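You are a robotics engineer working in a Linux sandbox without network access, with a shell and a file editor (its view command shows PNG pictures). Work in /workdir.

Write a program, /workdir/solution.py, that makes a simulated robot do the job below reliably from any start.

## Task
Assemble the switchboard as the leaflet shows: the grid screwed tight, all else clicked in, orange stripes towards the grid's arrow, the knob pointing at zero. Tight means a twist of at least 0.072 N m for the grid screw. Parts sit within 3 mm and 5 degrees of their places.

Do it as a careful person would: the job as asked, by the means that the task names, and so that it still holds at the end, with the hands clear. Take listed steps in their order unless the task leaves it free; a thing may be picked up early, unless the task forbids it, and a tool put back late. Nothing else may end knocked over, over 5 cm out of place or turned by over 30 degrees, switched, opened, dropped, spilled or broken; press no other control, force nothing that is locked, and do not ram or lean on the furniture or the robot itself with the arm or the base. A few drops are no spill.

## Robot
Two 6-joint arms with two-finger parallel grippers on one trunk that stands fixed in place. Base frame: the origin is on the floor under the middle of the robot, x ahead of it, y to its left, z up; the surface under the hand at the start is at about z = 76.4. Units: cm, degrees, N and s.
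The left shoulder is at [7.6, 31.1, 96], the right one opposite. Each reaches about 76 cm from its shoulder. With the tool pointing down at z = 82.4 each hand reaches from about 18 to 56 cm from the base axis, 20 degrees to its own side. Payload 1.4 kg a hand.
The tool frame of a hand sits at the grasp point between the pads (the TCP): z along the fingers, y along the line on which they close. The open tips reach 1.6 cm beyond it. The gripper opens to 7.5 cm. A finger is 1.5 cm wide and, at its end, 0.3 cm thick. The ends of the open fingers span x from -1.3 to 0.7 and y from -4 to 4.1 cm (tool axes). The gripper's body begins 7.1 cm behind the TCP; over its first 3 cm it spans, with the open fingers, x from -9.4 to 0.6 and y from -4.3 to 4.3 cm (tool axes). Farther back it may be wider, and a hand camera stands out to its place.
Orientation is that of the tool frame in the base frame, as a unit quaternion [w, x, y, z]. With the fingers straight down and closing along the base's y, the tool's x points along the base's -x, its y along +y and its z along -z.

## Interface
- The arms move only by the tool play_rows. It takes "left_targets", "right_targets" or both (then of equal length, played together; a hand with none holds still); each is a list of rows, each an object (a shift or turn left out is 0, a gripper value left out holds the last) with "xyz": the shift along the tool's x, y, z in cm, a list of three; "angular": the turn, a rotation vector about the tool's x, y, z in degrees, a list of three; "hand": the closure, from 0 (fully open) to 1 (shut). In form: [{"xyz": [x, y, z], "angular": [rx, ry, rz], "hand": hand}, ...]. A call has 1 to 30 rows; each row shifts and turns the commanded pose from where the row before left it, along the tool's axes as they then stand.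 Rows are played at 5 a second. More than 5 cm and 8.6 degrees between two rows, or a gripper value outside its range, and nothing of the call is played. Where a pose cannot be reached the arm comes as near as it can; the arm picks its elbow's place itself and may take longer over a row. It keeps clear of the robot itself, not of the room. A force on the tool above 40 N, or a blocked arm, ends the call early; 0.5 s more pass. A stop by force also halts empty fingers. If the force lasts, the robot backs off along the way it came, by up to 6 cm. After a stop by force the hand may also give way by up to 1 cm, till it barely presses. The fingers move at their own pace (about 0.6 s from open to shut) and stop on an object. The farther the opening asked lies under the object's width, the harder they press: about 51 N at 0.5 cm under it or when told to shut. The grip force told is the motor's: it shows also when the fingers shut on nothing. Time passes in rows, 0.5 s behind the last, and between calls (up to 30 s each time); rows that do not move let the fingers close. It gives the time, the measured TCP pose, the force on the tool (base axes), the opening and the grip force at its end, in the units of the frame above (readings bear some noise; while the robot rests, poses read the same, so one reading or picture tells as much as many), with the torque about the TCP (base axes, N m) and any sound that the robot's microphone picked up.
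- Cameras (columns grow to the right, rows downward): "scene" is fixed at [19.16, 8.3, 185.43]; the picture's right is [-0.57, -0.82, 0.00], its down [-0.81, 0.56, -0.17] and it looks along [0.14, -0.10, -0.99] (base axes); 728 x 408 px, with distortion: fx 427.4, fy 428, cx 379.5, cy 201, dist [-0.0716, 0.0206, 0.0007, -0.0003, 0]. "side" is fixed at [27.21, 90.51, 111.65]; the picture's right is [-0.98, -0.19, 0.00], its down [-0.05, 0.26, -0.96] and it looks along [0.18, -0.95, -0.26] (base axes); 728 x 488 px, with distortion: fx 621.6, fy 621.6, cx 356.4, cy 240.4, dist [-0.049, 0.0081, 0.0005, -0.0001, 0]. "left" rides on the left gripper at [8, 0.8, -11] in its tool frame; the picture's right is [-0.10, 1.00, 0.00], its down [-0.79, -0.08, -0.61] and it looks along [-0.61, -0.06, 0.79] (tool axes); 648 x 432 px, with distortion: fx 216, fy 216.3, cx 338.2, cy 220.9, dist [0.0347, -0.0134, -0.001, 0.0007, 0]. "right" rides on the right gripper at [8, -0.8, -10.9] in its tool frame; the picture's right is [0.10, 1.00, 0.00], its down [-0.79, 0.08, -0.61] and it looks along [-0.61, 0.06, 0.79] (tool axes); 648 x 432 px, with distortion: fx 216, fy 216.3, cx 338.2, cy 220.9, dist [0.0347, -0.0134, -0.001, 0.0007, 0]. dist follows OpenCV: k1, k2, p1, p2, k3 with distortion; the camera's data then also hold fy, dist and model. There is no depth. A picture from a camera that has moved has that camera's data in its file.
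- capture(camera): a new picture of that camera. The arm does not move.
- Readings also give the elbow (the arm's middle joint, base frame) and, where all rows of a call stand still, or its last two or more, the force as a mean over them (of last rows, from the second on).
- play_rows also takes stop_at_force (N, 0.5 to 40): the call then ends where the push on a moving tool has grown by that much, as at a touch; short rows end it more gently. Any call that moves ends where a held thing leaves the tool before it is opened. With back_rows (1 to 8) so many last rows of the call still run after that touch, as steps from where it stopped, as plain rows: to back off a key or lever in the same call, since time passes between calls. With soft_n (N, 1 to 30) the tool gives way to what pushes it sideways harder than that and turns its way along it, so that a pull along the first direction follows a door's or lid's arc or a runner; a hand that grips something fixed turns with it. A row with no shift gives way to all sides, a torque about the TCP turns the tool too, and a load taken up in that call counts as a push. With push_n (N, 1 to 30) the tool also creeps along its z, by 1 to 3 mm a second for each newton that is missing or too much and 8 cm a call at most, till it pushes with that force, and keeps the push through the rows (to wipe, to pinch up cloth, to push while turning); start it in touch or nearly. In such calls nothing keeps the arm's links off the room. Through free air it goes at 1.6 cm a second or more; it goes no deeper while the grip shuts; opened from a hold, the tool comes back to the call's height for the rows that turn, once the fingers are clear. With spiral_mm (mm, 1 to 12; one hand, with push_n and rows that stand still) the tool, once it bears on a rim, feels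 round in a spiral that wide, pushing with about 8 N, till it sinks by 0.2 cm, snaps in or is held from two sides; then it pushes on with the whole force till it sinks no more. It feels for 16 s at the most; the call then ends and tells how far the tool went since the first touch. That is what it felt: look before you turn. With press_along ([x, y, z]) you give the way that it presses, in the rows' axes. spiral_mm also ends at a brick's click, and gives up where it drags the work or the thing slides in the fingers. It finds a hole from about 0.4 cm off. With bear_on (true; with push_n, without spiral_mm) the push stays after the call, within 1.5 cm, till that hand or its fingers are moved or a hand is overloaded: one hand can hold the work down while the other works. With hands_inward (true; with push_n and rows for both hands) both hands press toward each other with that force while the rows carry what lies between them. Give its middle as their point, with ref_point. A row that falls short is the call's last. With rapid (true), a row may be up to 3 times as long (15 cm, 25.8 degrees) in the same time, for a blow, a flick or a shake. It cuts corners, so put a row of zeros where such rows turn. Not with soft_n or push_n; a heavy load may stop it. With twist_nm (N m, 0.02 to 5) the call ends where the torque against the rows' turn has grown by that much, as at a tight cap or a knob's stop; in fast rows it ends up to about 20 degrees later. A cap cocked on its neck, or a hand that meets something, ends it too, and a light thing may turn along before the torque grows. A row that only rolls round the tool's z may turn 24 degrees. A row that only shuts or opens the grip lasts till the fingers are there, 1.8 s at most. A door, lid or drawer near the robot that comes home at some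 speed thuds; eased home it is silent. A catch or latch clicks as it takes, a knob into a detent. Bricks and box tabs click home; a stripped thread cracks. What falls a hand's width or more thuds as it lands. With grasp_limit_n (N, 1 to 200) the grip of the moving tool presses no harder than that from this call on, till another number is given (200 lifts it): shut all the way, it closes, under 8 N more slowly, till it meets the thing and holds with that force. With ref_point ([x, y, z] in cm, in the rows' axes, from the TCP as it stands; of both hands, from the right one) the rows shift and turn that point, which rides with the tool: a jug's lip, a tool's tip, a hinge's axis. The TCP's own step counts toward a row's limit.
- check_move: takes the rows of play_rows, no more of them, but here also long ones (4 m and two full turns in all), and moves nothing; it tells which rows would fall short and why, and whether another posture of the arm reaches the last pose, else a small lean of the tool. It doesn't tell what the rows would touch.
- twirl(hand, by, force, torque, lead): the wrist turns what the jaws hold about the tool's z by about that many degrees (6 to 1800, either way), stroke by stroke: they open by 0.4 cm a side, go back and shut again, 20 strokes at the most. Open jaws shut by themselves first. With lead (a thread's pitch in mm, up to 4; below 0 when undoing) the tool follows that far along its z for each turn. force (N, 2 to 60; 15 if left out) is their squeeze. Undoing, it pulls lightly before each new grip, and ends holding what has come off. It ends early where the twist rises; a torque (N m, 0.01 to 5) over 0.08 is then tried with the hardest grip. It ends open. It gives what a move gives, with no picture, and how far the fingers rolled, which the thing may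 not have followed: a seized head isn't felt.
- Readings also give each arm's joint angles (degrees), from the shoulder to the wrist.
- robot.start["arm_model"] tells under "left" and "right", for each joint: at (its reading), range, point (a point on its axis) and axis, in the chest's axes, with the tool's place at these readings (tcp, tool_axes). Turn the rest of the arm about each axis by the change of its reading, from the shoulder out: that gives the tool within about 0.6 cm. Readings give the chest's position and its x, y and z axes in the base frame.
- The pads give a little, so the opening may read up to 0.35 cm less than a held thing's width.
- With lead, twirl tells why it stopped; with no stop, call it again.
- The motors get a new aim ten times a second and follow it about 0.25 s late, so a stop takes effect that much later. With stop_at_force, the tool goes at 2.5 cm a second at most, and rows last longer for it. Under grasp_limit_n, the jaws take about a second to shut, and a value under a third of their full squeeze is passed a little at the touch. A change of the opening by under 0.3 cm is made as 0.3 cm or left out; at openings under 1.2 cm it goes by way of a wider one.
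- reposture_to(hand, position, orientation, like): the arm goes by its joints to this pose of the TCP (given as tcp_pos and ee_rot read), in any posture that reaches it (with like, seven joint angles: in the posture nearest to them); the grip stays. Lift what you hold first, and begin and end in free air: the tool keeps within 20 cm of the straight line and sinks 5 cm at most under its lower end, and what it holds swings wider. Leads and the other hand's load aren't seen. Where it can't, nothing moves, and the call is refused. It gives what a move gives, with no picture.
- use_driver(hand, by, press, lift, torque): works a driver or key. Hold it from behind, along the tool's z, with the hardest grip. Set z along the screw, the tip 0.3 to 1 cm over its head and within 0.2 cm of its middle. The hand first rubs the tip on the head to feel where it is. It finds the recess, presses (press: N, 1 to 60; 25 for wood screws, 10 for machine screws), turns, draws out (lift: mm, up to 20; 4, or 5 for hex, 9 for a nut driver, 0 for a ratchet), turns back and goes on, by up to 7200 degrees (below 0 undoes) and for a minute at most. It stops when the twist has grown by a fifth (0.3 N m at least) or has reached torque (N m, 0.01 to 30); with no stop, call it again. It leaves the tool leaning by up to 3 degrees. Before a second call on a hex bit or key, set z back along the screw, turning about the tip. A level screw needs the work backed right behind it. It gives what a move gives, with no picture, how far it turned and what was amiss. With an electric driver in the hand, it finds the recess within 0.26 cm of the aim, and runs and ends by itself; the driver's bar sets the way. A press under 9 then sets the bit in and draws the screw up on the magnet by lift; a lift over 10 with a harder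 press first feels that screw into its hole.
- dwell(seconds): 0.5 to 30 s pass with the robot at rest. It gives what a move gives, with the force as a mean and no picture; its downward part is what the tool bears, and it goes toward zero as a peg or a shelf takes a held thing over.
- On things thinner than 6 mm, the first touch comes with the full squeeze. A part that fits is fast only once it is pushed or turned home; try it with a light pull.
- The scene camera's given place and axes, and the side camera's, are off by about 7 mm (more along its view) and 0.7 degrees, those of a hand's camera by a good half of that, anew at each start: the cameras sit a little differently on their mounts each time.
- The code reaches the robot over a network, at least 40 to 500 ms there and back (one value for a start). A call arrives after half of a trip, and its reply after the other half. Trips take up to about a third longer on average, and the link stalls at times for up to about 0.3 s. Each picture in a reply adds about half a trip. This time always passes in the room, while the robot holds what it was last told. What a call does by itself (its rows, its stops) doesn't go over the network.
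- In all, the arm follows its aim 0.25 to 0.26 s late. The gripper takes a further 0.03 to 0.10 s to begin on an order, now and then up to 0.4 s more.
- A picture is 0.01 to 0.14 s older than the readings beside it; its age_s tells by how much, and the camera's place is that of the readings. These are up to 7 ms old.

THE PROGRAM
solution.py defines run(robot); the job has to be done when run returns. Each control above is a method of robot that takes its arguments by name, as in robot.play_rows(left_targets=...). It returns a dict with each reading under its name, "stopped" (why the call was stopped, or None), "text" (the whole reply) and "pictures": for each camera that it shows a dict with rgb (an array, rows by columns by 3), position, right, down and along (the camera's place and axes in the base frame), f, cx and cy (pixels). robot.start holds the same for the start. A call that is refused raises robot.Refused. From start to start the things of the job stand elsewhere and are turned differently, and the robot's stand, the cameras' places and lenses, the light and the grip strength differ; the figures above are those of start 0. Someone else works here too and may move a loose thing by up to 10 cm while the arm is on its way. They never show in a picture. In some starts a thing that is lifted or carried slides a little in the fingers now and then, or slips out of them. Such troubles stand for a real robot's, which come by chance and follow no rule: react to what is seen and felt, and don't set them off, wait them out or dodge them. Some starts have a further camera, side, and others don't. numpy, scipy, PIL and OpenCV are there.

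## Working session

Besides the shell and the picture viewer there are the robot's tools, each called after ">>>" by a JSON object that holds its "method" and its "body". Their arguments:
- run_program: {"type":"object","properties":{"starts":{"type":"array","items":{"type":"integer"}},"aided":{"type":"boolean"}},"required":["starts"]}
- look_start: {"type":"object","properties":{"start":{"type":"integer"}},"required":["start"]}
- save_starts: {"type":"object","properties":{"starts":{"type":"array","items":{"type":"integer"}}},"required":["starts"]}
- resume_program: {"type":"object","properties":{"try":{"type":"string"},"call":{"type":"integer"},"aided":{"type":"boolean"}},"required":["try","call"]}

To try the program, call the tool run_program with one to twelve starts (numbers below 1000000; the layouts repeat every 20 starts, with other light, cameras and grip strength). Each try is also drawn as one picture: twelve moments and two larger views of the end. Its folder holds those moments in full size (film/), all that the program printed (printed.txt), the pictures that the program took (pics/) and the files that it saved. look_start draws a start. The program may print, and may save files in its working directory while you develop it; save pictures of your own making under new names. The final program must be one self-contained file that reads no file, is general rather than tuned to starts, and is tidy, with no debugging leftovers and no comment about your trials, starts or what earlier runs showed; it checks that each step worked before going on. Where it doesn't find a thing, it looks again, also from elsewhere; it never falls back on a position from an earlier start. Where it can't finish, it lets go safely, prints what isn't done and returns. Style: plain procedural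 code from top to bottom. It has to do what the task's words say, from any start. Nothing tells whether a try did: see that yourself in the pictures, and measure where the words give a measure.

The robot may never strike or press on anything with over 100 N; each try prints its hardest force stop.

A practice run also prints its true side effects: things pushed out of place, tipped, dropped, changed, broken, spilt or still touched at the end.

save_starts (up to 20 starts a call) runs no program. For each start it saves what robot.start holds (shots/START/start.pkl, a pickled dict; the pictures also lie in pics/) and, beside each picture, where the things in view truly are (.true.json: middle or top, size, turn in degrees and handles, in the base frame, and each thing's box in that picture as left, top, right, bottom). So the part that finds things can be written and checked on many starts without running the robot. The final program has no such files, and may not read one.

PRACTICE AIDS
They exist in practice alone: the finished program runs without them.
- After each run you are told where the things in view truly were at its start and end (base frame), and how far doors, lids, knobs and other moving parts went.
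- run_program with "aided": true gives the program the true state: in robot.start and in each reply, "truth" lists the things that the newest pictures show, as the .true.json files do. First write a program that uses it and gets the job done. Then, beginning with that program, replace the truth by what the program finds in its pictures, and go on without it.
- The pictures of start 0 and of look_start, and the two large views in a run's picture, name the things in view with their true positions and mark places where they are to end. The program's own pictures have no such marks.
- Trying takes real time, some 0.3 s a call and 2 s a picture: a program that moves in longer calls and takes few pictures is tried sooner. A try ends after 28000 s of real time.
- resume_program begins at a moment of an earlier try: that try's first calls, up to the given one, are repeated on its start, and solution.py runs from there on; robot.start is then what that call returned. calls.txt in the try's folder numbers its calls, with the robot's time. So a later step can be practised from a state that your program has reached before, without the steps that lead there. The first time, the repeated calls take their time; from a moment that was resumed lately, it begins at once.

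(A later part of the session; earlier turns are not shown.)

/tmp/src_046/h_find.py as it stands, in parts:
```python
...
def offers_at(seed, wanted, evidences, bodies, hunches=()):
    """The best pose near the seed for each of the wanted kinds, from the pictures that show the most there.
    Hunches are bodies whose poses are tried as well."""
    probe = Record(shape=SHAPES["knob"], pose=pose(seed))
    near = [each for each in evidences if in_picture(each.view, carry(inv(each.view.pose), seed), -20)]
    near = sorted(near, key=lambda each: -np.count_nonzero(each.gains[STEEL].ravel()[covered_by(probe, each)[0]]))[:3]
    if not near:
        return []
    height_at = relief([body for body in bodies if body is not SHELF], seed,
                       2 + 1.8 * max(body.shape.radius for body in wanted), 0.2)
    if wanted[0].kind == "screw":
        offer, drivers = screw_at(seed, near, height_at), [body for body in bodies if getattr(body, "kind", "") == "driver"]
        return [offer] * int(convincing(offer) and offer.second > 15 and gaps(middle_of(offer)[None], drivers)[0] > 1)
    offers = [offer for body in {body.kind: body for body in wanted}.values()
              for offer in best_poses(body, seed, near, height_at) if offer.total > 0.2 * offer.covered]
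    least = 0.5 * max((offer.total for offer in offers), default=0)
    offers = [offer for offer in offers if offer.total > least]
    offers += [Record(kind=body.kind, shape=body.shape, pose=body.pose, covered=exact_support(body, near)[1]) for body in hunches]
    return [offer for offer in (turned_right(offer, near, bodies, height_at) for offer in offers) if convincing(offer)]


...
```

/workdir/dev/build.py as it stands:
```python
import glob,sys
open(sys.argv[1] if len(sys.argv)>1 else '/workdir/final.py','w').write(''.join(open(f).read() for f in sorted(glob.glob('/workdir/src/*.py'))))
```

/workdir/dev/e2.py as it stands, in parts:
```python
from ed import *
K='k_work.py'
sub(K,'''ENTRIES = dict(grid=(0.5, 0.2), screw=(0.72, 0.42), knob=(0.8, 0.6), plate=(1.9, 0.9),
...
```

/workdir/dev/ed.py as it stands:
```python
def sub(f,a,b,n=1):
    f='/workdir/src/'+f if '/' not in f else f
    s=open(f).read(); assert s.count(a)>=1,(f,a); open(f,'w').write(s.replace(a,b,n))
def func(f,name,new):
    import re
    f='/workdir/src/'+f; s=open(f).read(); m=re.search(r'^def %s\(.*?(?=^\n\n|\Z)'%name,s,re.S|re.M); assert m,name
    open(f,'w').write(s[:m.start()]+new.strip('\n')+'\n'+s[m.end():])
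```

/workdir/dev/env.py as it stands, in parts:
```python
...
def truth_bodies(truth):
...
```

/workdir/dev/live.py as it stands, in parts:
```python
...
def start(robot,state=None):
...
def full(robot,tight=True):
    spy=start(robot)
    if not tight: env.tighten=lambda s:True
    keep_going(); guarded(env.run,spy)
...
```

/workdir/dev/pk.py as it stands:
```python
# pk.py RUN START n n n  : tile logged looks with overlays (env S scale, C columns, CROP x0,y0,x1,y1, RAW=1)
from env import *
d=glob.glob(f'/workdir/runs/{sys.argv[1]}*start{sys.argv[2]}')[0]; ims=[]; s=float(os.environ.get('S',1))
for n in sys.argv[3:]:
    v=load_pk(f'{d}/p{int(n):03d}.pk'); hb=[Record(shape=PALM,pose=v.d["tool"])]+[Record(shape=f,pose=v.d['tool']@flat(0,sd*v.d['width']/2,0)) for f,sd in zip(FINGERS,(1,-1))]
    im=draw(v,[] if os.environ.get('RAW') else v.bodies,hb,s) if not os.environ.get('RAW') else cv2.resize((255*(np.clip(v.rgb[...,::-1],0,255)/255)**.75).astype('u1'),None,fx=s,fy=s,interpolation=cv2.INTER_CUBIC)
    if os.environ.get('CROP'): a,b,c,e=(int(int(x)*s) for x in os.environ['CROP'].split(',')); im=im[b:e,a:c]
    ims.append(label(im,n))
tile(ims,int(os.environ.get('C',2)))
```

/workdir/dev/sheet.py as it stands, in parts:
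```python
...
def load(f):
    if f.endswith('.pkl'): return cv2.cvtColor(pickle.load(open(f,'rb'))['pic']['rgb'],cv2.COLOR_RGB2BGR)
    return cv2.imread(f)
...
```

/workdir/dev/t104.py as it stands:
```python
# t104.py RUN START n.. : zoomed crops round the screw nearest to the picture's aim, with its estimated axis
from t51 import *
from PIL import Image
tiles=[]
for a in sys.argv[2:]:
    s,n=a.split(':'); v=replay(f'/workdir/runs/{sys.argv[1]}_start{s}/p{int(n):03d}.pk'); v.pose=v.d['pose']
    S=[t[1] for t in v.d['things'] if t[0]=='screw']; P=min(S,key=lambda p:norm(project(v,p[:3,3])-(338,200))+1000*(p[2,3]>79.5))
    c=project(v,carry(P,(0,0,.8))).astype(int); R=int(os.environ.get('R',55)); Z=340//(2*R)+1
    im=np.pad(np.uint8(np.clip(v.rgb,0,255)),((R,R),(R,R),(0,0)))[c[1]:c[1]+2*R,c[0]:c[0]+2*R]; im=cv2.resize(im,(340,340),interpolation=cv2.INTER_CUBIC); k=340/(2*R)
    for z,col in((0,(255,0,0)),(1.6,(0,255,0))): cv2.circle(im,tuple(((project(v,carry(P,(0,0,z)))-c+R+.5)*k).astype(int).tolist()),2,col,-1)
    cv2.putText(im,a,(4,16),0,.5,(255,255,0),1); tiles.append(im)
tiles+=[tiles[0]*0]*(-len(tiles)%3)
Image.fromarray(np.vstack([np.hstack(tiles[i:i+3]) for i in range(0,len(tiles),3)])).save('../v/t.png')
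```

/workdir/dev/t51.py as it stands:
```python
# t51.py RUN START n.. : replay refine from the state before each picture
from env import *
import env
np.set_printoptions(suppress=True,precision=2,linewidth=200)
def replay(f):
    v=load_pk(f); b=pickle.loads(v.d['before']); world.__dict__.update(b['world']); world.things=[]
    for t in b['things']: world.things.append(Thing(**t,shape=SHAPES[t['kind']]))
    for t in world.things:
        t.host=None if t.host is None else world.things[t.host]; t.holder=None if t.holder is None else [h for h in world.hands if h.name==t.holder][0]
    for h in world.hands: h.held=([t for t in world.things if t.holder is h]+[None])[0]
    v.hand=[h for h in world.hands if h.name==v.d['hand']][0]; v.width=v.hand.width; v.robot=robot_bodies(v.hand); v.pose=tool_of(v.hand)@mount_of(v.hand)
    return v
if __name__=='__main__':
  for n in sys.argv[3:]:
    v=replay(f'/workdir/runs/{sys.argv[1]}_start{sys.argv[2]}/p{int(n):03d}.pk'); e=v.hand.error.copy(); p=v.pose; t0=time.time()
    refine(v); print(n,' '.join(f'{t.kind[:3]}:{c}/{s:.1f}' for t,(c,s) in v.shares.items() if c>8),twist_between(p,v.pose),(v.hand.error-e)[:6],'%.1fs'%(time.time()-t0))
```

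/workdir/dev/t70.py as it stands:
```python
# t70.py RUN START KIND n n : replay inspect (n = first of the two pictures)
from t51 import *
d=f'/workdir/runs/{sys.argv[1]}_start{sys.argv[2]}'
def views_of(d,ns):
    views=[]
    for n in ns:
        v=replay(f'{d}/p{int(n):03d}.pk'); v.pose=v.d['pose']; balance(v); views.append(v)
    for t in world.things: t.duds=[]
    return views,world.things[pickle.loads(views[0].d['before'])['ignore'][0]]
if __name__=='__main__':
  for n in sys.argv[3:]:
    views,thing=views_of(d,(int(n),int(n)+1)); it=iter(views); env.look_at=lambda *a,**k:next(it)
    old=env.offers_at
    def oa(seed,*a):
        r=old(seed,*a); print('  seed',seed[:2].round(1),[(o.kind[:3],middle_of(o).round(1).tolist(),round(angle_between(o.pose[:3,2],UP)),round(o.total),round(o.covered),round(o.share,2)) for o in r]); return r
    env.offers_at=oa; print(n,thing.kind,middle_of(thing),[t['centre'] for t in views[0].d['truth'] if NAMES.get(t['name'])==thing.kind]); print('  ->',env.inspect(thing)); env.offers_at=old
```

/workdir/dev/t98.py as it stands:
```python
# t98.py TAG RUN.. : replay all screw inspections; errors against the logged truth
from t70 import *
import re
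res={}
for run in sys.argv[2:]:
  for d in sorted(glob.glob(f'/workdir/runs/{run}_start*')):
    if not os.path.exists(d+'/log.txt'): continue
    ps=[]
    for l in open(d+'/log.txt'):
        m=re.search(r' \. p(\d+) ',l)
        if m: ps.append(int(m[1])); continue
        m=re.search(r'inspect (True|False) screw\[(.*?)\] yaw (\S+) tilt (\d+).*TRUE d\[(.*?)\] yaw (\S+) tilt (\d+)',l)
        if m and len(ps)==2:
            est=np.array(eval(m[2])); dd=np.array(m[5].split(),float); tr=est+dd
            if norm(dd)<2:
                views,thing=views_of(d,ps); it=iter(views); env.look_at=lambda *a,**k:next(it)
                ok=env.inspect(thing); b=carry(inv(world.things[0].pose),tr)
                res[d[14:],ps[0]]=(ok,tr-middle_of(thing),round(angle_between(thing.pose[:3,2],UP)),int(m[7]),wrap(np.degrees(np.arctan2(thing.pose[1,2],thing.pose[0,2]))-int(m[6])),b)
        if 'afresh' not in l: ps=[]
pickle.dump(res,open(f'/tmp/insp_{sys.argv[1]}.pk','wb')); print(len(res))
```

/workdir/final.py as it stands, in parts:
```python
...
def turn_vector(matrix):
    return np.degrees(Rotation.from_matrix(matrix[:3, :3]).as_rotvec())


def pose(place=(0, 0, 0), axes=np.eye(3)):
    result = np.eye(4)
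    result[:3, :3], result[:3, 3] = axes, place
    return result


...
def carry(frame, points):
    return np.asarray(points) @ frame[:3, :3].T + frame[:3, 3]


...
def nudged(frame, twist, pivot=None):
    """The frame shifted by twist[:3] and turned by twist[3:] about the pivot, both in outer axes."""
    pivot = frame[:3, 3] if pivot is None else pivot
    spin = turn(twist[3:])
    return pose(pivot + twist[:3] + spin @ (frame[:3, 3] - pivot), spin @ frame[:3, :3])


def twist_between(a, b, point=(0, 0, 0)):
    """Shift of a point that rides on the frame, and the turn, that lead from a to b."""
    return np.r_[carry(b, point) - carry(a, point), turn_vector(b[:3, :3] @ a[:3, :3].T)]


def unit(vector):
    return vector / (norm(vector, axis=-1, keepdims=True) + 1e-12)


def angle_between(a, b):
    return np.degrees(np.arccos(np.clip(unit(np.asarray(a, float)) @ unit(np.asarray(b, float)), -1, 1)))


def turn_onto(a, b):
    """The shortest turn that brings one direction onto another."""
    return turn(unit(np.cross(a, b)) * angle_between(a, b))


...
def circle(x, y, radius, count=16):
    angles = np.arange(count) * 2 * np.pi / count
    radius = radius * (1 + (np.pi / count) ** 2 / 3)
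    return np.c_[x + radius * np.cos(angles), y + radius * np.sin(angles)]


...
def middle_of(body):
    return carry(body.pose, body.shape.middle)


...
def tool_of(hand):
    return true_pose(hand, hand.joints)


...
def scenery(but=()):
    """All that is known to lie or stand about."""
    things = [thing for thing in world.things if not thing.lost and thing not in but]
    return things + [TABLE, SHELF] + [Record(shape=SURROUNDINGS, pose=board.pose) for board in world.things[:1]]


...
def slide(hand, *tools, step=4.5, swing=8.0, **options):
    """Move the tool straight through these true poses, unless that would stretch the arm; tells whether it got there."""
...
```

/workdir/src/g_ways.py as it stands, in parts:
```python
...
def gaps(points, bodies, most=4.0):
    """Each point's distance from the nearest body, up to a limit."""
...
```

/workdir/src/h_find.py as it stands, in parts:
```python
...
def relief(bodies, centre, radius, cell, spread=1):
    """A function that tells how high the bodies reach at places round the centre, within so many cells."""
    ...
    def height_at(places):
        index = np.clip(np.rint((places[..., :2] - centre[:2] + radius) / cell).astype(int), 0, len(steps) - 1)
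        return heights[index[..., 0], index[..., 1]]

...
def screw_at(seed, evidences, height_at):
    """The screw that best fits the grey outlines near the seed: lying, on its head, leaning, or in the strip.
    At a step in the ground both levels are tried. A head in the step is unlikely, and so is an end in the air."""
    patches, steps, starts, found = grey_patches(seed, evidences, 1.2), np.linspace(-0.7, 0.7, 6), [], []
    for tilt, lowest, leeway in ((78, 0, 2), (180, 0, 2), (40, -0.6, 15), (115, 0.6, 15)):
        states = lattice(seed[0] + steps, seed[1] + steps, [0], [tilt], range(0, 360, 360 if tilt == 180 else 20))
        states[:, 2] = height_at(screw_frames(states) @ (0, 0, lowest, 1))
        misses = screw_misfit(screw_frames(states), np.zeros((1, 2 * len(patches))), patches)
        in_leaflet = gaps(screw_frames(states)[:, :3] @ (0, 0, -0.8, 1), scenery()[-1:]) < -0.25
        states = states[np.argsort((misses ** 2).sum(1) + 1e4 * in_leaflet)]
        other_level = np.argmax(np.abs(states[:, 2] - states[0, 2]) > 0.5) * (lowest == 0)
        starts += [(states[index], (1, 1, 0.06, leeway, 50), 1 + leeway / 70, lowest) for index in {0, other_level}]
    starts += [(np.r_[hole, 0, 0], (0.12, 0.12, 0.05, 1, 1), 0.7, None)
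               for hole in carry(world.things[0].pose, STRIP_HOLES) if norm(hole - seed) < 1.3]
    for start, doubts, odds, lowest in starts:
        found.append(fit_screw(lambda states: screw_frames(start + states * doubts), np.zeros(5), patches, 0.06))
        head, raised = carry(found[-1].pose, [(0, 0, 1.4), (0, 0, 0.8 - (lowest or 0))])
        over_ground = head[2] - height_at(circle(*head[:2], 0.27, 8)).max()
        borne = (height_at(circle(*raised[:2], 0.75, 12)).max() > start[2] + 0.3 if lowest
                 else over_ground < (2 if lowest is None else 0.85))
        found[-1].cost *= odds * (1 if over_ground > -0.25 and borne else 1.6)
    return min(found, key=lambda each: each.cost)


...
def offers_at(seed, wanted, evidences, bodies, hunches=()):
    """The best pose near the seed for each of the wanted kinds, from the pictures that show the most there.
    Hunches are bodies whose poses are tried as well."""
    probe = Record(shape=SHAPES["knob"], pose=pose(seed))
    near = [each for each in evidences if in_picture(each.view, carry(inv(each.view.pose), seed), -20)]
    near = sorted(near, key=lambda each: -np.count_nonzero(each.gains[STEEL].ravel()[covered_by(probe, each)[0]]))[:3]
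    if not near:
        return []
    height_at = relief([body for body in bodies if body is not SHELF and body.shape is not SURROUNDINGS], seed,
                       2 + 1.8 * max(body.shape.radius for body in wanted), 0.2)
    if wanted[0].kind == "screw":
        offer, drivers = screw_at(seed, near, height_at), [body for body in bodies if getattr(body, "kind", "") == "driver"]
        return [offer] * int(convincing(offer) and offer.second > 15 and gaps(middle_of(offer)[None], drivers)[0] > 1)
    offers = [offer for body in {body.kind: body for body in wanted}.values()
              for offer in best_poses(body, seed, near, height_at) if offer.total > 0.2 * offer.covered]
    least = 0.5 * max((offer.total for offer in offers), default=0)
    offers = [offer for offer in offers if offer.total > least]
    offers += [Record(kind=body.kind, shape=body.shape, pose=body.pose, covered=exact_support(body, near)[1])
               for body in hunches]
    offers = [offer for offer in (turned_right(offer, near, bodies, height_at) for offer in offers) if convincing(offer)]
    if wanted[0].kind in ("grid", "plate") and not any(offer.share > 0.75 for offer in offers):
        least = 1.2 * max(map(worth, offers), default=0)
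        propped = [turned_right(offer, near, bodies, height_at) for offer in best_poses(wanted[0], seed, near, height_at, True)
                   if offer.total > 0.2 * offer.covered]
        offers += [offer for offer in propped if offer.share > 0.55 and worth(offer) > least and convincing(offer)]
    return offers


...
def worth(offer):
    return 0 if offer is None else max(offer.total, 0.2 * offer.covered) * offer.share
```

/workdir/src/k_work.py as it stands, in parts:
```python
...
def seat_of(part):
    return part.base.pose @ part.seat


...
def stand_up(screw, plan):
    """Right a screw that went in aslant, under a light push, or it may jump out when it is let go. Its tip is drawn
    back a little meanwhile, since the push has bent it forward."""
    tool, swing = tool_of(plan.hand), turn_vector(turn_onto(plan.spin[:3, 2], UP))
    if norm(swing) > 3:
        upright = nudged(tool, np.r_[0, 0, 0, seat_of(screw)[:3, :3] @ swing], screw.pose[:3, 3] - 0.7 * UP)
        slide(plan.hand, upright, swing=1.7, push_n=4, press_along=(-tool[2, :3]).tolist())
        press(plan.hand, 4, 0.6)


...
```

```bash
cd /workdir/dev; cat > /tmp/e5.py <<'E'
from ed import *
sub('k_work.py','''    """Right a screw that went in aslant, under a light push, or it may jump out when it is let go. Its tip is drawn
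    back a little meanwhile, since the push has bent it forward."""
    tool, swing = tool_of(plan.hand), turn_vector(turn_onto(plan.spin[:3, 2], UP))
    if norm(swing) > 3:
        upright = nudged(tool, np.r_[0, 0, 0, seat_of(screw)[:3, :3] @ swing], screw.pose[:3, 3] - 0.7 * UP)
        slide(plan.hand, upright, swing=1.7, push_n=4, press_along=(-tool[2, :3]).tolist())
''','''    """A screw that went in aslant may be jammed and jump out when it is let go: take back half its lean under
    a light push. Its tip is drawn back a little meanwhile, since the push has bent it forward."""
    tool, swing = tool_of(plan.hand), turn_vector(turn_onto(plan.spin[:3, 2], UP)) / 2
    if norm(swing) > 2.5:
        upright = nudged(tool, np.r_[0, 0, 0, seat_of(screw)[:3, :3] @ swing], screw.pose[:3, 3] - 1.3 * UP)
        slide(plan.hand, upright, swing=1.4, push_n=4, press_along=(-tool[2, :3]).tolist())
''')
E
PYTHONPATH=. python3 /tmp/e5.py; cd ..; grep -B2 -E "inspect True screw\[7" runs/048_start195/log.txt runs/048_start175/log.txt | grep -oE "start1..|p[0-9]+ [lr]" | tr '\n' ' '; ./fn viewpoint; cd dev; cat > t106.py <<'E'
from t70 import *
for a in sys.argv[2:]:
    s,n=a.split(':'); views,thing=views_of(f'/workdir/runs/{sys.argv[1]}_start{s}',(int(n),int(n)+1)); m=middle_of(thing); L=[unit(m-v.pose[:3,3]) for v in views]
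    print(a,'seed',m,'board',carry(inv(world.things[0].pose),m),[(round(norm(m-v.pose[:3,3])),round(angle_between(l,-UP)),round(np.degrees(np.arctan2(l[1],l[0])))) for v,l in zip(views,L)],'between %.0f'%angle_between(*L))
    T=[x for x in truth_bodies(views[0].d['truth']) if x.kind in('board','box')]
    if len(T)==2: B={x.kind:x for x in T}; print('   board err',twist_between(world.things[1].pose@inv(B['box'].pose)@B['board'].pose,world.things[0].pose))
E
```

```text
start195 p50 r start195 p51 r start195 start195 p52 r start195 p53 r start195 start195 p54 r start195 p55 r start195 start195 p59 r start195 p60 r start195 start195 p61 r start195 p62 r start195 start195 p63 r start195 p64 r start195 start175 p39 r start175 p40 r start175 start175 p41 r start175 p42 r start175 start175 p43 r start175 p44 r start175 def viewpoint(hand, point, distance, earlier=(), scales=(1, 1.25)):
    """A tool pose from which the camera sees the point past the fingers: steeply, unlike the earlier sight lines,
    and not far from where the hand is; from farther off if need be. Returns its cost and the pose."""
    yaw, pitch, lean, ahead, scale = lattice(range(-180, 180, 20), range(-30, 60, 12), (-20, 0, 20), (0, 14, 28), scales).T
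    axes, mount = pointing((0, 0, 0), yaw, pitch, lean)[:, :3, :3], mount_of(hand)
    rays = np.einsum("nij,nj->ni", axes, turns(1, -ahead)[:, :, 2])
    eyes = point - distance * scale[:, None] * rays
    tools = poses(eyes - axes @ mount[:3, 3], axes)
    joints = joints_for(hand, tools)
    cost = ((np.degrees(np.arccos(np.clip(-rays[:, 2], -1, 1))) / 28) ** 2 + 3 * (scale - 1) + (ahead == 0) * 0.2
            + np.abs(joints - hand.joints).max(1) / 110 + np.where(joint_room(joints) > 4, 0, np.inf))
    for line in earlier:
        cost += 2.5 * np.maximum(1 - np.degrees(np.arccos(np.clip(rays @ line, -1, 1))) / 38, 0)
    order, bodies = np.argsort(cost)[:np.isfinite(cost).sum()], obstacles()
    for first in range(0, min(len(order), 600), 30):
        some = order[first:first + 30]
        for index in some[clearance(hand, tools[some], FULL_OPENING, bodies, hand.held, 3.0) > 1.3]:
            depth, which, _, _ = cast(bodies, eyes[index], rays[index][None])
            if depth[0] > distance * scale[index] - 0.6 or norm(middle_of(bodies[which[0]]) - point) < 1.5:
                return cost[index], tools[index]
    return viewpoint(hand, point, distance, earlier, (1.45, 1.7)) if scales[0] == 1 else (np.inf, None)
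```

```bash
cd /workdir/dev; python3 t106.py 048 195:50 195:52 195:54 175:39 175:41 175:43; R=45 python3 t104.py 048 195:50 195:51 195:52 175:39 175:40 175:41
```

```text
195:50 seed [ 72.11 -16.81  77.15] board [16.88 -4.57 -0.13] [(15, 54, 20), (15, 57, -15)] between 29
195:52 seed [ 73.51 -16.3   76.68] board [18.34 -3.95 -0.59] [(15, 56, 35), (19, 56, -16)] between 42
195:54 seed [ 73.02 -16.34  77.06] board [17.83 -4.02 -0.22] [(15, 57, -17), (15, 56, 36)] between 44
175:39 seed [ 71.97 -16.84  77.56] board [16.82 -4.46  0.26] [(19, 25, 27), (19, 24, 27)] between 1
   board err [ 0.03  0.02 -0.05 -0.07 -0.02 -0.14]
175:41 seed [ 72.29 -16.59  76.87] board [17.13 -4.21 -0.43] [(21, 25, 26), (22, 24, 27)] between 1
   board err [ 0.03  0.27 -0.06 -0.04 -0.02  0.06]
175:43 seed [ 72.31 -16.87  76.77] board [17.18 -4.46 -0.54] [(22, 24, 26), (22, 24, 26)] between 0
   board err [ 0.    0.09 -0.06 -0.03 -0.04 -0.17]
```

View /workdir/v/t.png

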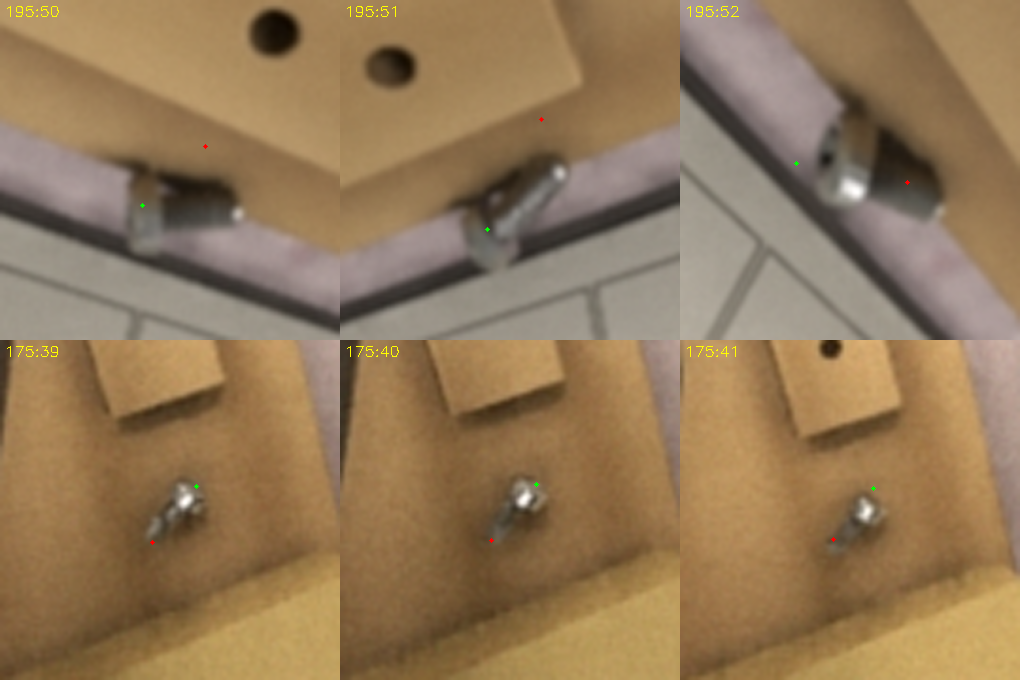

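```bash
cd /workdir/dev; S=1.5 C=1 python3 pk.py 048 175 39; grep -n "board=\|STRIP" ../src/b_models.py | cut -c1-220
```

```text
66:    board=solid(slab(17, 38, -0.9, 0, "wood"), block(12.3, 14.75, -11, -3, 0, 0.55, "wood"),
82:STRIP_HOLES = np.array([(13.5, -4.8, 0), (13.5, -9.2, 0)])
```

View /workdir/v/t.png

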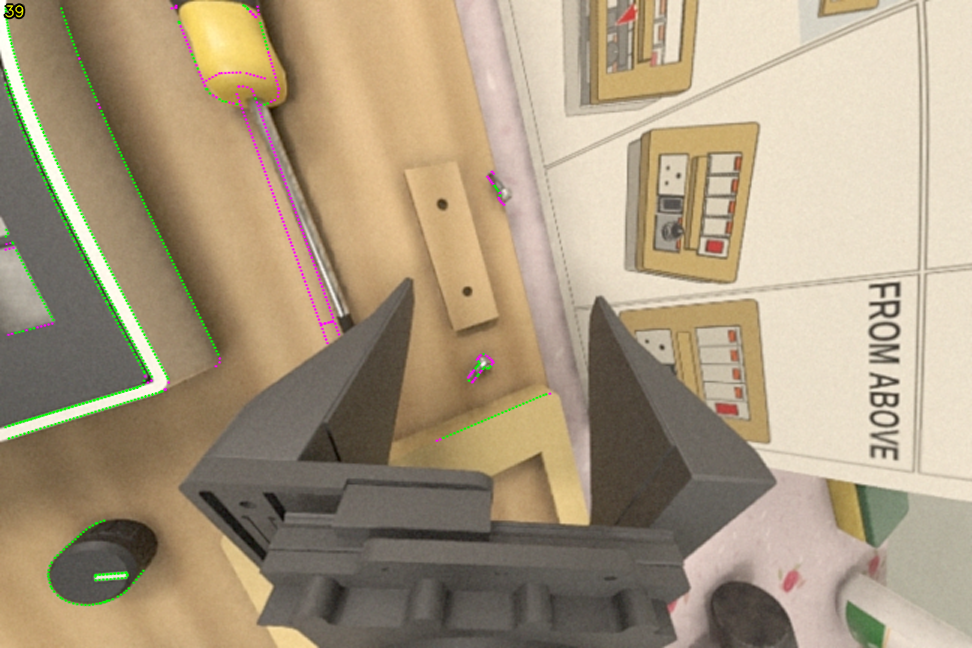

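```bash
cd /workdir/dev; python3 t98.py b48 048 & sleep 3; cat > /tmp/e6.py <<'E'
from ed import *
sub('g_ways.py','''        cost += 2.5 * np.maximum(1 - np.degrees(np.arccos(np.clip(rays @ line, -1, 1))) / 38, 0)
''','''        cost += np.interp(np.degrees(np.arccos(np.clip(rays @ line, -1, 1))), (0, 15, 38), (4.5, 1.5, 0))
''')
sub('h_find.py','''        offer, drivers = screw_at(seed, near, height_at), [body for body in bodies if getattr(body, "kind", "") == "driver"]
''','''        offer, drivers = screw_at(seed, near, height_at), [body for body in bodies if getattr(body, "kind", "") == "driver"]
        line = seed - np.mean([each.view.pose[:3, 3] for each in near], axis=0)
        nearer = seed + (0.9, 0.9, 0) * line / line[2]
        if height_at(seed) < BOARD_Z - 0.5 < height_at(circle(*nearer[:2], 0.6, 8)).max():
            # Seen against the table, a screw on the board's edge seems farther off than it is.
            other = screw_at(nearer, near, height_at)
            offer = other if worth(other) > 1.15 * worth(offer) else offer
''')
E
PYTHONPATH=. python3 /tmp/e6.py; python3 t98.py new3 046 047 048; wait; python3 - <<'E'
import pickle,numpy as np
np.set_printoptions(suppress=True,precision=2,linewidth=200)
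a={**pickle.load(open('/tmp/insp_new2.pk','rb')),**pickle.load(open('/tmp/insp_b48.pk','rb'))}; b=pickle.load(open('/tmp/insp_new3.pk','rb'))
for k in a:
    if a[k][0]!=b[k][0] or np.abs(a[k][1]-b[k][1]).max()>.04 or k[0][:3]=='048' and (np.linalg.norm(b[k][1])>.4 or not b[k][0]): print(k,a[k][5].round(1),'true tilt',a[k][3],'|',*a[k][:3],round(a[k][4]),'|',*b[k][:3],round(b[k][4]))
E
python3 t70.py 048 195 50 52 54
```

```text
58
163
('048_start168', 37) [18.8 -8.9 -0.1] true tilt 113 | True [-0.15  0.02  0.38] 77 35 | True [-0.15  0.02  0.38] 77 35
('048_start169', 35) [17.3 -6.5 -0. ] true tilt 30 | True [-0.64 -0.56  0.04] 48 165 | True [-0.64 -0.56  0.04] 48 165
('048_start170', 38) [18.6 -6.6 -0.1] true tilt 108 | True [-0.08 -0.27  0.42] 77 -67 | True [-0.08 -0.27  0.42] 77 -67
('048_start170', 40) [18.6 -6.5 -0.2] true tilt 108 | True [ 0.03 -0.19  0.39] 83 120 | True [ 0.03 -0.19  0.39] 83 120
('048_start170', 55) [ 16.7 -14.2   0.3] true tilt 78 | True [-0.21 -0.45  0.06] 79 145 | True [-0.21 -0.45  0.06] 79 145
('048_start175', 39) [16.7 -4.4  0.4] true tilt 78 | True [-0.44 -0.18  0.8 ] 99 151 | True [-0.44 -0.18  0.8 ] 99 151
('048_start175', 41) [16.7 -4.6  0.4] true tilt 78 | True [-0.49 -0.11  0.91] 77 143 | True [-0.49 -0.11  0.91] 77 143
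('048_start175', 60) [ 12.9 -13.7   0.3] true tilt 78 | True [-0.12 -0.42  0.02] 77 39 | True [-0.12 -0.42  0.02] 77 39
('048_start179', 48) [ 18.6 -10.5  -0.6] true tilt 78 | True [-0.34 -0.21 -0.02] 79 138 | True [-0.34 -0.21 -0.02] 79 138
('048_start195', 52) [16.3 -3.7  0.4] true tilt 78 | True [-1.55  0.31  0.67] 94 -175 | True [-0.83  0.63  0.1 ] 77 156
('048_start195', 54) [16.3 -3.8  0.4] true tilt 78 | True [-1.45  0.74  0.42] 38 51 | True [-0.79  0.59 -0.  ] 77 155
('048_start195', 59) [17.6 -4.6 -0.5] true tilt 78 | True [-1.32  0.61  0.03] 79 150 | True [-1.32  0.61  0.03] 79 150
('048_start195', 61) [17.6 -4.5 -0.5] true tilt 78 | True [-1.26  0.28  0.05] 78 158 | True [-1.26  0.28  0.05] 78 158
('048_start195', 63) [17.7 -4.5 -0.6] true tilt 78 | True [-1.46  0.22 -0.02] 79 159 | True [-1.46  0.22 -0.02] 79 159
50 screw [ 72.11 -16.81  77.15] [[71.8, -17.4, 77.6], [50.3, -5.2, 81.0]]
  seed [ 72.8 -16.6] [('scr', [72.3, -16.6, 77.6], 77, 414, 300, np.float64(0.72))]
  -> True
52 screw [ 73.51 -16.3   76.68] [[71.8, -17.4, 77.6], [50.3, -5.2, 81.0]]
  seed [ 73.5 -16.3] [('scr', [72.3, -16.7, 77.6], 77, 664, 394, np.float64(0.78))]
  -> True
54 screw [ 73.02 -16.34  77.06] [[71.8, -17.4, 77.6], [50.3, -5.2, 81.0]]
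  seed [ 73.5 -16.3] [('scr', [72.3, -16.7, 77.7], 77, 813, 440, np.float64(0.81))]
  -> True
```

```bash
cd /workdir; for s in 170 186 168; do echo == $s; grep -vE " \. p[0-9]+ [lr] *$|afresh" runs/048_start$s/log.txt | sed -n '/FIT screw/,$p' | grep -E "inspect|plan|take |said|FAILED|seek" | cut -c1-200 | head -24; done
```

```text
== 170
  177 c90     inspect True screw[63.9, -19.1, 76.8] yaw 22 tilt 77  TRUE d[-0.07 -0.23  0.4 ] yaw 89 tilt 108
  177 c90         plan NONE
  177 c90       plan NONE
  177 c90     plan NONE
  196 c94     inspect True screw[63.9, -19.0, 76.7] yaw -151 tilt 83  TRUE d[-0.01 -0.22  0.43] yaw 89 tilt 108
  196 c94     plan right stage cost 8.5 tilt 35 hold 48 w0.8 open 1.7 pad [0.52 1.42] lean 8 away [0.  0.  3.5] rest [33.09  5.09 77.45] 78
  215 c103    take True w 0.78 g 56.6 slip [-0.01  0.    0.01  0.    0.01 -0.  ]  TRUE d[-0.04 -0.08  0.31] yaw 85 tilt 107
  233 c113    inspect True screw[32.8, 4.8, 77.5] yaw -136 tilt 77  TRUE d[-0.12 -0.11  0.1 ] yaw 8 tilt 78
  233 c113    plan right HOME cost 2.3 tilt 49 hold 28 w0.8 open 2.4 pad [0.33 1.42] lean 8 away [0.  0.  3.5]
  259 c125    take True w 0.78 g 56.7 slip [-0.    0.   -0.    0.    0.37  0.  ]  TRUE d[-0.35 -0.27 -0.07] yaw 10 tilt 78
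  296 c150    inspect True screw[62.1, -26.5, 77.5] yaw -88 tilt 79  TRUE d[-0.25 -0.44  0.1 ] yaw 127 tilt 78
  296 c150    plan right stage cost 10.2 tilt 25 hold 104 w0.8 open 1.7 pad [-0.33  1.4 ] lean 0 away [0.  0.  3.5] rest [ 36.09 -27.59  77.45] 78
  322 c161    take False w 1.71 g 0.1 moved [-0.14 -0.08 -0.01 -0.1   0.01  1.6 ]  TRUE d[ 1.78  2.94 -0.8 ] yaw -138 tilt 78
  331 c167    inspect True screw[63.7, -23.6, 76.7] yaw -136 tilt 77  TRUE d[-0.04 -0.02  0.04] yaw -138 tilt 78
  331 c167    plan right stage cost 9.5 tilt 33 hold 44 w0.8 open 1.7 pad [0.52 1.42] lean 8 away [0.  0.  3.5] rest [32.83  5.24 77.45] 78
  348 c176    take True w 0.78 g 57.2 slip [-0.01  0.   -0.03  0.    0.11 -0.  ]  TRUE d[-0.12  0.13 -0.01] yaw -145 tilt 78
  365 c186    inspect True screw[32.7, 4.3, 77.6] yaw -95 tilt 79  TRUE d[-0.15 -0.07  0.08] yaw -107 tilt 78
  365 c186    plan right stage cost 6.7 tilt 7 hold 72 w0.8 open 2.4 pad [0.15 1.35] lean 0 away [0.  0.  3.5] rest [31.33 -0.76 77.45] 78
  383 c197    take True w 0.78 g 35.5 slip [ 0.03  0.   -0.02  0.    0.06 -0.  ]  TRUE d[-0.18 -0.08  0.1 ] yaw -107 tilt 78
  399 c210    inspect True screw[31.1, -1.5, 77.5] yaw -108 tilt 79  TRUE d[-0.1  -0.15  0.1 ] yaw -120 tilt 78
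  399 c210    plan right HOME cost 3.1 tilt 47 hold 32 w0.8 open 1.7 pad [0.33 1.42] lean 8 away [0.  0.  3.5]
  418 c219    take True w 0.78 g 56.9 slip [ 0.03  0.   -0.01 -0.    0.05  0.  ]  TRUE d[ 0.12 -0.11  0.03] yaw -123 tilt 78
== 186
  174 c94     inspect True screw[63.2, -5.0, 77.3] yaw -157 tilt 178  TRUE d[-0.08 -0.09 -0.01] yaw 57 tilt 180
  174 c94     plan right stage cost 9.0 tilt 38 hold 140 w0.3 open 2.0 pad [0.15 1.35] lean 8 away [0.  0.  3.5] rest [ 33.1  -11.08  77.45] 78
  195 c104    take True w 0.22 g 51.6 slip [ 0.1   0.   -0.12  0.    0.46  0.  ]  TRUE d[-0.18 -0.17 -0.21] yaw 57 tilt 180
  210 c114    inspect True screw[33.2, -10.6, 77.6] yaw 131 tilt 77  TRUE d[-0.05 -0.11  0.08] yaw -51 tilt 78
  210 c114    plan right stage cost 6.5 tilt 3 hold 80 w0.8 open 2.4 pad [0.15 1.35] lean 0 away [0.  0.  3.5] rest [ 33.1  -17.08  77.45] 78
  227 c123    take True w 0.78 g 31.9 slip [-0.05  0.   -0.04  0.    0.14 -0.  ]  TRUE d[-0.16  0.1   0.02] yaw -56 tilt 78
  240 c133    inspect True screw[32.8, -16.3, 77.5] yaw 131 tilt 79  TRUE d[-0.1  -0.15  0.13] yaw -53 tilt 78
  240 c133    plan left HOME cost 3.2 tilt 47 hold 32 w0.8 open 2.4 pad [0.33 1.42] lean 8 away [0.  0.  3.5]
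  262 c144    take True w 0.78 g 52.0 slip [ 0.01  0.   -0.06  0.   -0.13  0.  ]  TRUE d[-0.06  0.05 -0.05] yaw -53 tilt 78
  284 c161      said: stopped in row 2 (left hand): the force on the tool passed its limit at 40 N (the readings are from after the stop)
  284 c161      slide FAILED left room 28 F [-0.  0.  0.]
  309 c170    inspect True screw[62.8, -1.7, 76.7] yaw -63 tilt 78  TRUE d[0.01 0.15 0.07] yaw -26 tilt 78
  309 c170        plan NONE
  309 c170      plan NONE
  309 c170    plan NONE
  340 c175    inspect True screw[62.8, -1.6, 76.8] yaw -61 tilt 77  TRUE d[-0.02  0.17 -0.03] yaw -26 tilt 78
  340 c175        plan left stage cost 11.6 tilt 43 hold 120 w0.8 open 1.7 pad [0.33 1.42] lean 0 away [0.  0.  3.5] rest [31.46 15.68 77.45] 78
  340 c175      plan left stage cost 11.6 tilt 43 hold 120 w0.8 open 1.7 pad [0.33 1.42] lean 0 away [0.  0.  3.5] rest [31.46 15.68 77.45] 78
  340 c175    plan left stage cost 11.6 tilt 43 hold 120 w0.8 open 1.7 pad [0.33 1.42] lean 0 away [0.  0.  3.5] rest [31.46 15.68 77.45] 78
  375 c186    take True w 0.81 g 19.8 slip [-0.12  0.   -0.1   0.   -0.13  0.  ]  TRUE d[ 0.02  0.51 -0.2 ] yaw -29 tilt 78
  392 c196    inspect True screw[31.6, 15.0, 77.6] yaw -155 tilt 76  TRUE d[-0.23 -0.03  0.03] yaw -118 tilt 78
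  392 c196    plan left stage cost 6.7 tilt 8 hold 84 w0.8 open 2.4 pad [0.15 1.35] lean 0 away [0.  0.  3.5] rest [33.09 21.59 77.46] 78
  412 c206    take True w 0.78 g 32.0 slip [-0.04  0.    0.02  0.   -0.26  0.  ]  TRUE d[-0.22 -0.11 -0.  ] yaw -118 tilt 78
  427 c216    inspect True screw[32.6, 21.1, 77.6] yaw -130 tilt 78  TRUE d[-0.27 -0.09  0.11] yaw -91 tilt 78
== 168
  162 c91     inspect True screw[63.4, -21.9, 76.8] yaw -156 tilt 77  TRUE d[-0.13  0.03  0.37] yaw 169 tilt 113
  162 c91     plan right HOME cost 4.6 tilt 37 hold 40 w0.8 open 1.7 pad [0.15 1.35] lean 8 away [0.  0.  3.5]
  180 c101    take False w 1.7 g 0.1 moved [-0. -0.  0. -0.  0. -0.]  TRUE d[-0.13  0.73 -0.03] yaw -52 tilt 78
  185 c105    inspect True screw[63.3, -21.1, 76.8] yaw -60 tilt 76  TRUE d[-0.07 -0.11  0.  ] yaw -52 tilt 78
  185 c105    plan right stage cost 10.8 tilt 28 hold 104 w0.8 open 2.4 pad [0.15 1.35] lean 0 away [0.  0.  3.5] rest [31.15  0.72 77.46] 78
  203 c115    take True w 0.81 g 34.6 slip [ 0.06  0.   -0.09  0.    0.44  0.  ]  TRUE d[-0.08  0.37 -0.17] yaw -30 tilt 77
  219 c125    inspect True screw[31.0, 1.5, 77.6] yaw 56 tilt 79  TRUE d[-0.08 -0.09  0.05] yaw 69 tilt 78
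  219 c125    plan left stage cost 5.8 tilt 11 hold 68 w0.8 open 2.4 pad [0.15 1.35] lean 0 away [0.  0.  3.5] rest [45.29  7.82 77.46] 78
  243 c135    take True w 0.78 g 34.4 slip [ 0.04  0.    0.03 -0.    0.33 -0.  ]  TRUE d[ 0.13  0.09 -0.03] yaw 65 tilt 78
  257 c145    inspect True screw[44.5, 7.3, 77.6] yaw -155 tilt 79  TRUE d[-0.08  0.04  0.13] yaw -144 tilt 78
  257 c145    plan right HOME cost 4.3 tilt 43 hold 36 w0.8 open 2.4 pad [0.33 1.42] lean 8 away [0.  0.  3.5]
  279 c154    take True w 0.78 g 50.9 slip [ 0.04  0.   -0.01  0.   -0.12 -0.  ]  TRUE d[-0.23 -0.08 -0.02] yaw -144 tilt 78
  312 c178    inspect True screw[62.5, -14.6, 77.3] yaw -177 tilt 179  TRUE d[-0.06 -0.09 -0.05] yaw 69 tilt 180
  312 c178    plan right stage cost 9.3 tilt 39 hold 140 w0.3 open 2.0 pad [0.4  1.22] lean 8 away [0.  0.  3.5] rest [ 32.82 -27.74  77.47] 78
  332 c188    take True w 0.24 g 51.6 slip [-0.03  0.   -0.13  0.    0.12 -0.  ]  TRUE d[-0.19 -0.33 -0.29] yaw 69 tilt 180
  349 c198    inspect True screw[32.7, -27.3, 77.6] yaw 112 tilt 76  TRUE d[-0.14  0.03  0.07] yaw -79 tilt 78
  349 c198    plan right HOME cost 4.1 tilt 40 hold 36 w0.8 open 2.4 pad [0.33 1.42] lean 8 away [0.  0.  3.5]
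  366 c206    take True w 0.78 g 50.8 slip [ 0.04  0.    0.   -0.    0.09 -0.  ]  TRUE d[-0.09  0.13 -0.  ] yaw -79 tilt 78
```

```bash
cd /workdir/dev; cat > /tmp/e7.py <<'E'
from ed import *
sub('h_find.py','''    height_at = relief([body for body in bodies if body is not SHELF and body.shape is not SURROUNDINGS], seed,
''','''    height_at = relief([body for body in bodies if body is not SHELF], seed,
''')
sub('h_find.py','''        borne = (height_at(circle(*raised[:2], 0.75, 12)).max() > start[2] + 0.3 if lowest
                 else over_ground < (2 if lowest is None else 0.85))
''','''        borne = over_ground < (2 if lowest is None else 0.85)
        if lowest:
            borne = (height_at(circle(*raised[:2], 0.75, 12)).max() > start[2] + 0.3
                     and (lowest > 0 or gaps(head[None], scenery()[-1:])[0] > 0.7))
''')
E
PYTHONPATH=. python3 /tmp/e7.py; python3 t98.py new4 046 048 & python3 t98.py new5 047; wait; python3 - <<'E'
import pickle,numpy as np
np.set_printoptions(suppress=True,precision=2,linewidth=200)
a=pickle.load(open('/tmp/insp_new3.pk','rb')); b={**pickle.load(open('/tmp/insp_new4.pk','rb')),**pickle.load(open('/tmp/insp_new5.pk','rb'))}
for k in a:
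    if a[k][0]!=b[k][0] or np.abs(a[k][1]-b[k][1]).max()>.04 or abs(b[k][2]-b[k][3])>10 and b[k][0]: print(k,a[k][5].round(1),'true tilt',a[k][3],'|',*a[k][:3],round(a[k][4]),'|',*b[k][:3],round(b[k][4]))
E
grep -E " c1(4[4-9]|5[0-9]|6[0-6]) " ../runs/048_start186/log.txt | cut -c1-200; sed -n '158,163p' ../runs/048_start186/calls.txt | cut -c1-250
```

```text
50
113
('046_start128', 37) [18.8 -8.8 -0.1] true tilt 113 | True [-0.16 -0.01  0.51] 81 44 | True [-0.04  0.11  0.14] 113 42
('046_start130', 34) [18.6 -6.4 -0.1] true tilt 108 | True [-0.16 -0.08  0.45] 82 114 | True [-0.11 -0.05  0.26] 98 115
('047_start143', 50) [-11.3 -14.9   0.4] true tilt 78 | True [ 0.08 -0.52 -0.38] 175 63 | True [ 0.08 -0.52 -0.38] 175 63
('047_start146', 55) [18.9 -3.4 -0.5] true tilt 78 | True [-0.35  0.36  0.06] 79 13 | True [-0.14  0.28 -0.34] 40 -1
('047_start148', 37) [18.7 -9.  -0.1] true tilt 113 | True [-0.21 -0.3   0.44] 81 45 | True [-0.07 -0.2   0.06] 114 43
('047_start150', 34) [18.6 -6.6 -0.1] true tilt 108 | True [-0.1  -0.26  0.49] 85 119 | True [-0.08 -0.23  0.39] 95 117
('047_start155', 46) [18.8 -1.8 -0.5] true tilt 78 | True [-0.35 -0.46 -0.48] 179 -79 | True [-0.35 -0.46 -0.48] 179 -79
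('047_start155', 50) [19.  -1.5 -0.5] true tilt 78 | True [-0.42 -1.05  0.02] 78 127 | True [-0.09 -0.24 -0.35] 118 -165
('048_start168', 37) [18.8 -8.9 -0.1] true tilt 113 | True [-0.15  0.02  0.38] 77 35 | True [-0.15  0.02  0.38] 77 35
('048_start169', 35) [17.3 -6.5 -0. ] true tilt 30 | True [-0.64 -0.56  0.04] 48 165 | True [-0.64 -0.56  0.04] 48 165
('048_start170', 38) [18.6 -6.6 -0.1] true tilt 108 | True [-0.08 -0.27  0.42] 77 -67 | True [ 0.02 -0.2   0.19] 109 115
('048_start170', 40) [18.6 -6.5 -0.2] true tilt 108 | True [ 0.03 -0.19  0.39] 83 120 | True [ 0.03 -0.19  0.39] 83 120
('048_start175', 39) [16.7 -4.4  0.4] true tilt 78 | True [-0.44 -0.18  0.8 ] 99 151 | True [-0.44 -0.18  0.8 ] 99 151
  262 c144    take True w 0.78 g 52.0 slip [ 0.01  0.   -0.06  0.   -0.13  0.  ]  TRUE d[-0.06  0.05 -0.05] yaw -53 tilt 78
  267 c146        . p50 l  
  267 c146        refit 0.81 cov 84 [-0.02 -0.04  0.01  0.    0.    0.  ]
  272 c149          press 4 lev [ 5. 11.  0.] drift 0.22 bend 1.0 F 3 h 0.73
  273 c150        felt  TRUE d[0.18 0.12 0.02] yaw 46 tilt 7
  275 c153        . p51 l  
  275 c153        refit 0.77 cov 82 [0.02 0.03 0.05 0.   0.   0.  ]
  276 c155        . p52 l  
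  276 c155        refit 0.81 cov 82 [-0.   -0.01  0.03  0.    0.    0.  ]
  276 c155      line_up True off [ 0.07  0.01  1.19  0.15 -0.09 -0.07]  TRUE d[-0.05 -0.02 -0.07] yaw 45 tilt 8
  283 c160      press 4 lev [ 5. 11.  0.] drift 0.24 bend 1.0 F 3 h 0.04
  283 c160      ST pressed [-0.1 -0.2  0.5] 7
  284 c161      said: stopped in row 2 (left hand): the force on the tool passed its limit at 40 N (the readings are from after the stop)
  284 c161      slide FAILED left room 28 F [-0.  0.  0.]
  286 c162      press 4 lev [ 5. 11.  0.] drift 0.06 bend 0.2 F 4 h 0.11
  286 c162      stood 0.78 tilt 6.7
  286 c162      ST stood [-0.1  0.   0.5] 0
  287 c163      ST opened [-0.1  0.   0.5] 0
  289 c164      ST risen [-0.1  0.   0.5] 0
  289 c164    put_home True off [-0.  0.  0.  0.  0.  0.]  TRUE d[-0.05  0.09  0.01] yaw 65 tilt 0
  289 c164  FIT screw -> True cpu 67
  289 c164  == state 164screw
  289 c164  FIT screw
158 279.9 s play_rows
159 281.1 s play_rows
160 283.4 s play_rows
161 284.4 s play_rows
162 285.7 s play_rows
163 287.2 s play_rows
```

```bash
cd /workdir; cat > solution.py <<'E'
import sys; sys.path.insert(0,'/workdir/dev')
from live import *
def run(robot): full(robot)
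E
cp -r src /tmp/src_049; cd dev; python3 build.py; python3 lint.py ../final.py; df -h /workdir | tail -1
```

```text
unused: []
fields never read: []
twice: set()
long lines: []
/dev/vda        252G  9.2G   72G  12% /
```

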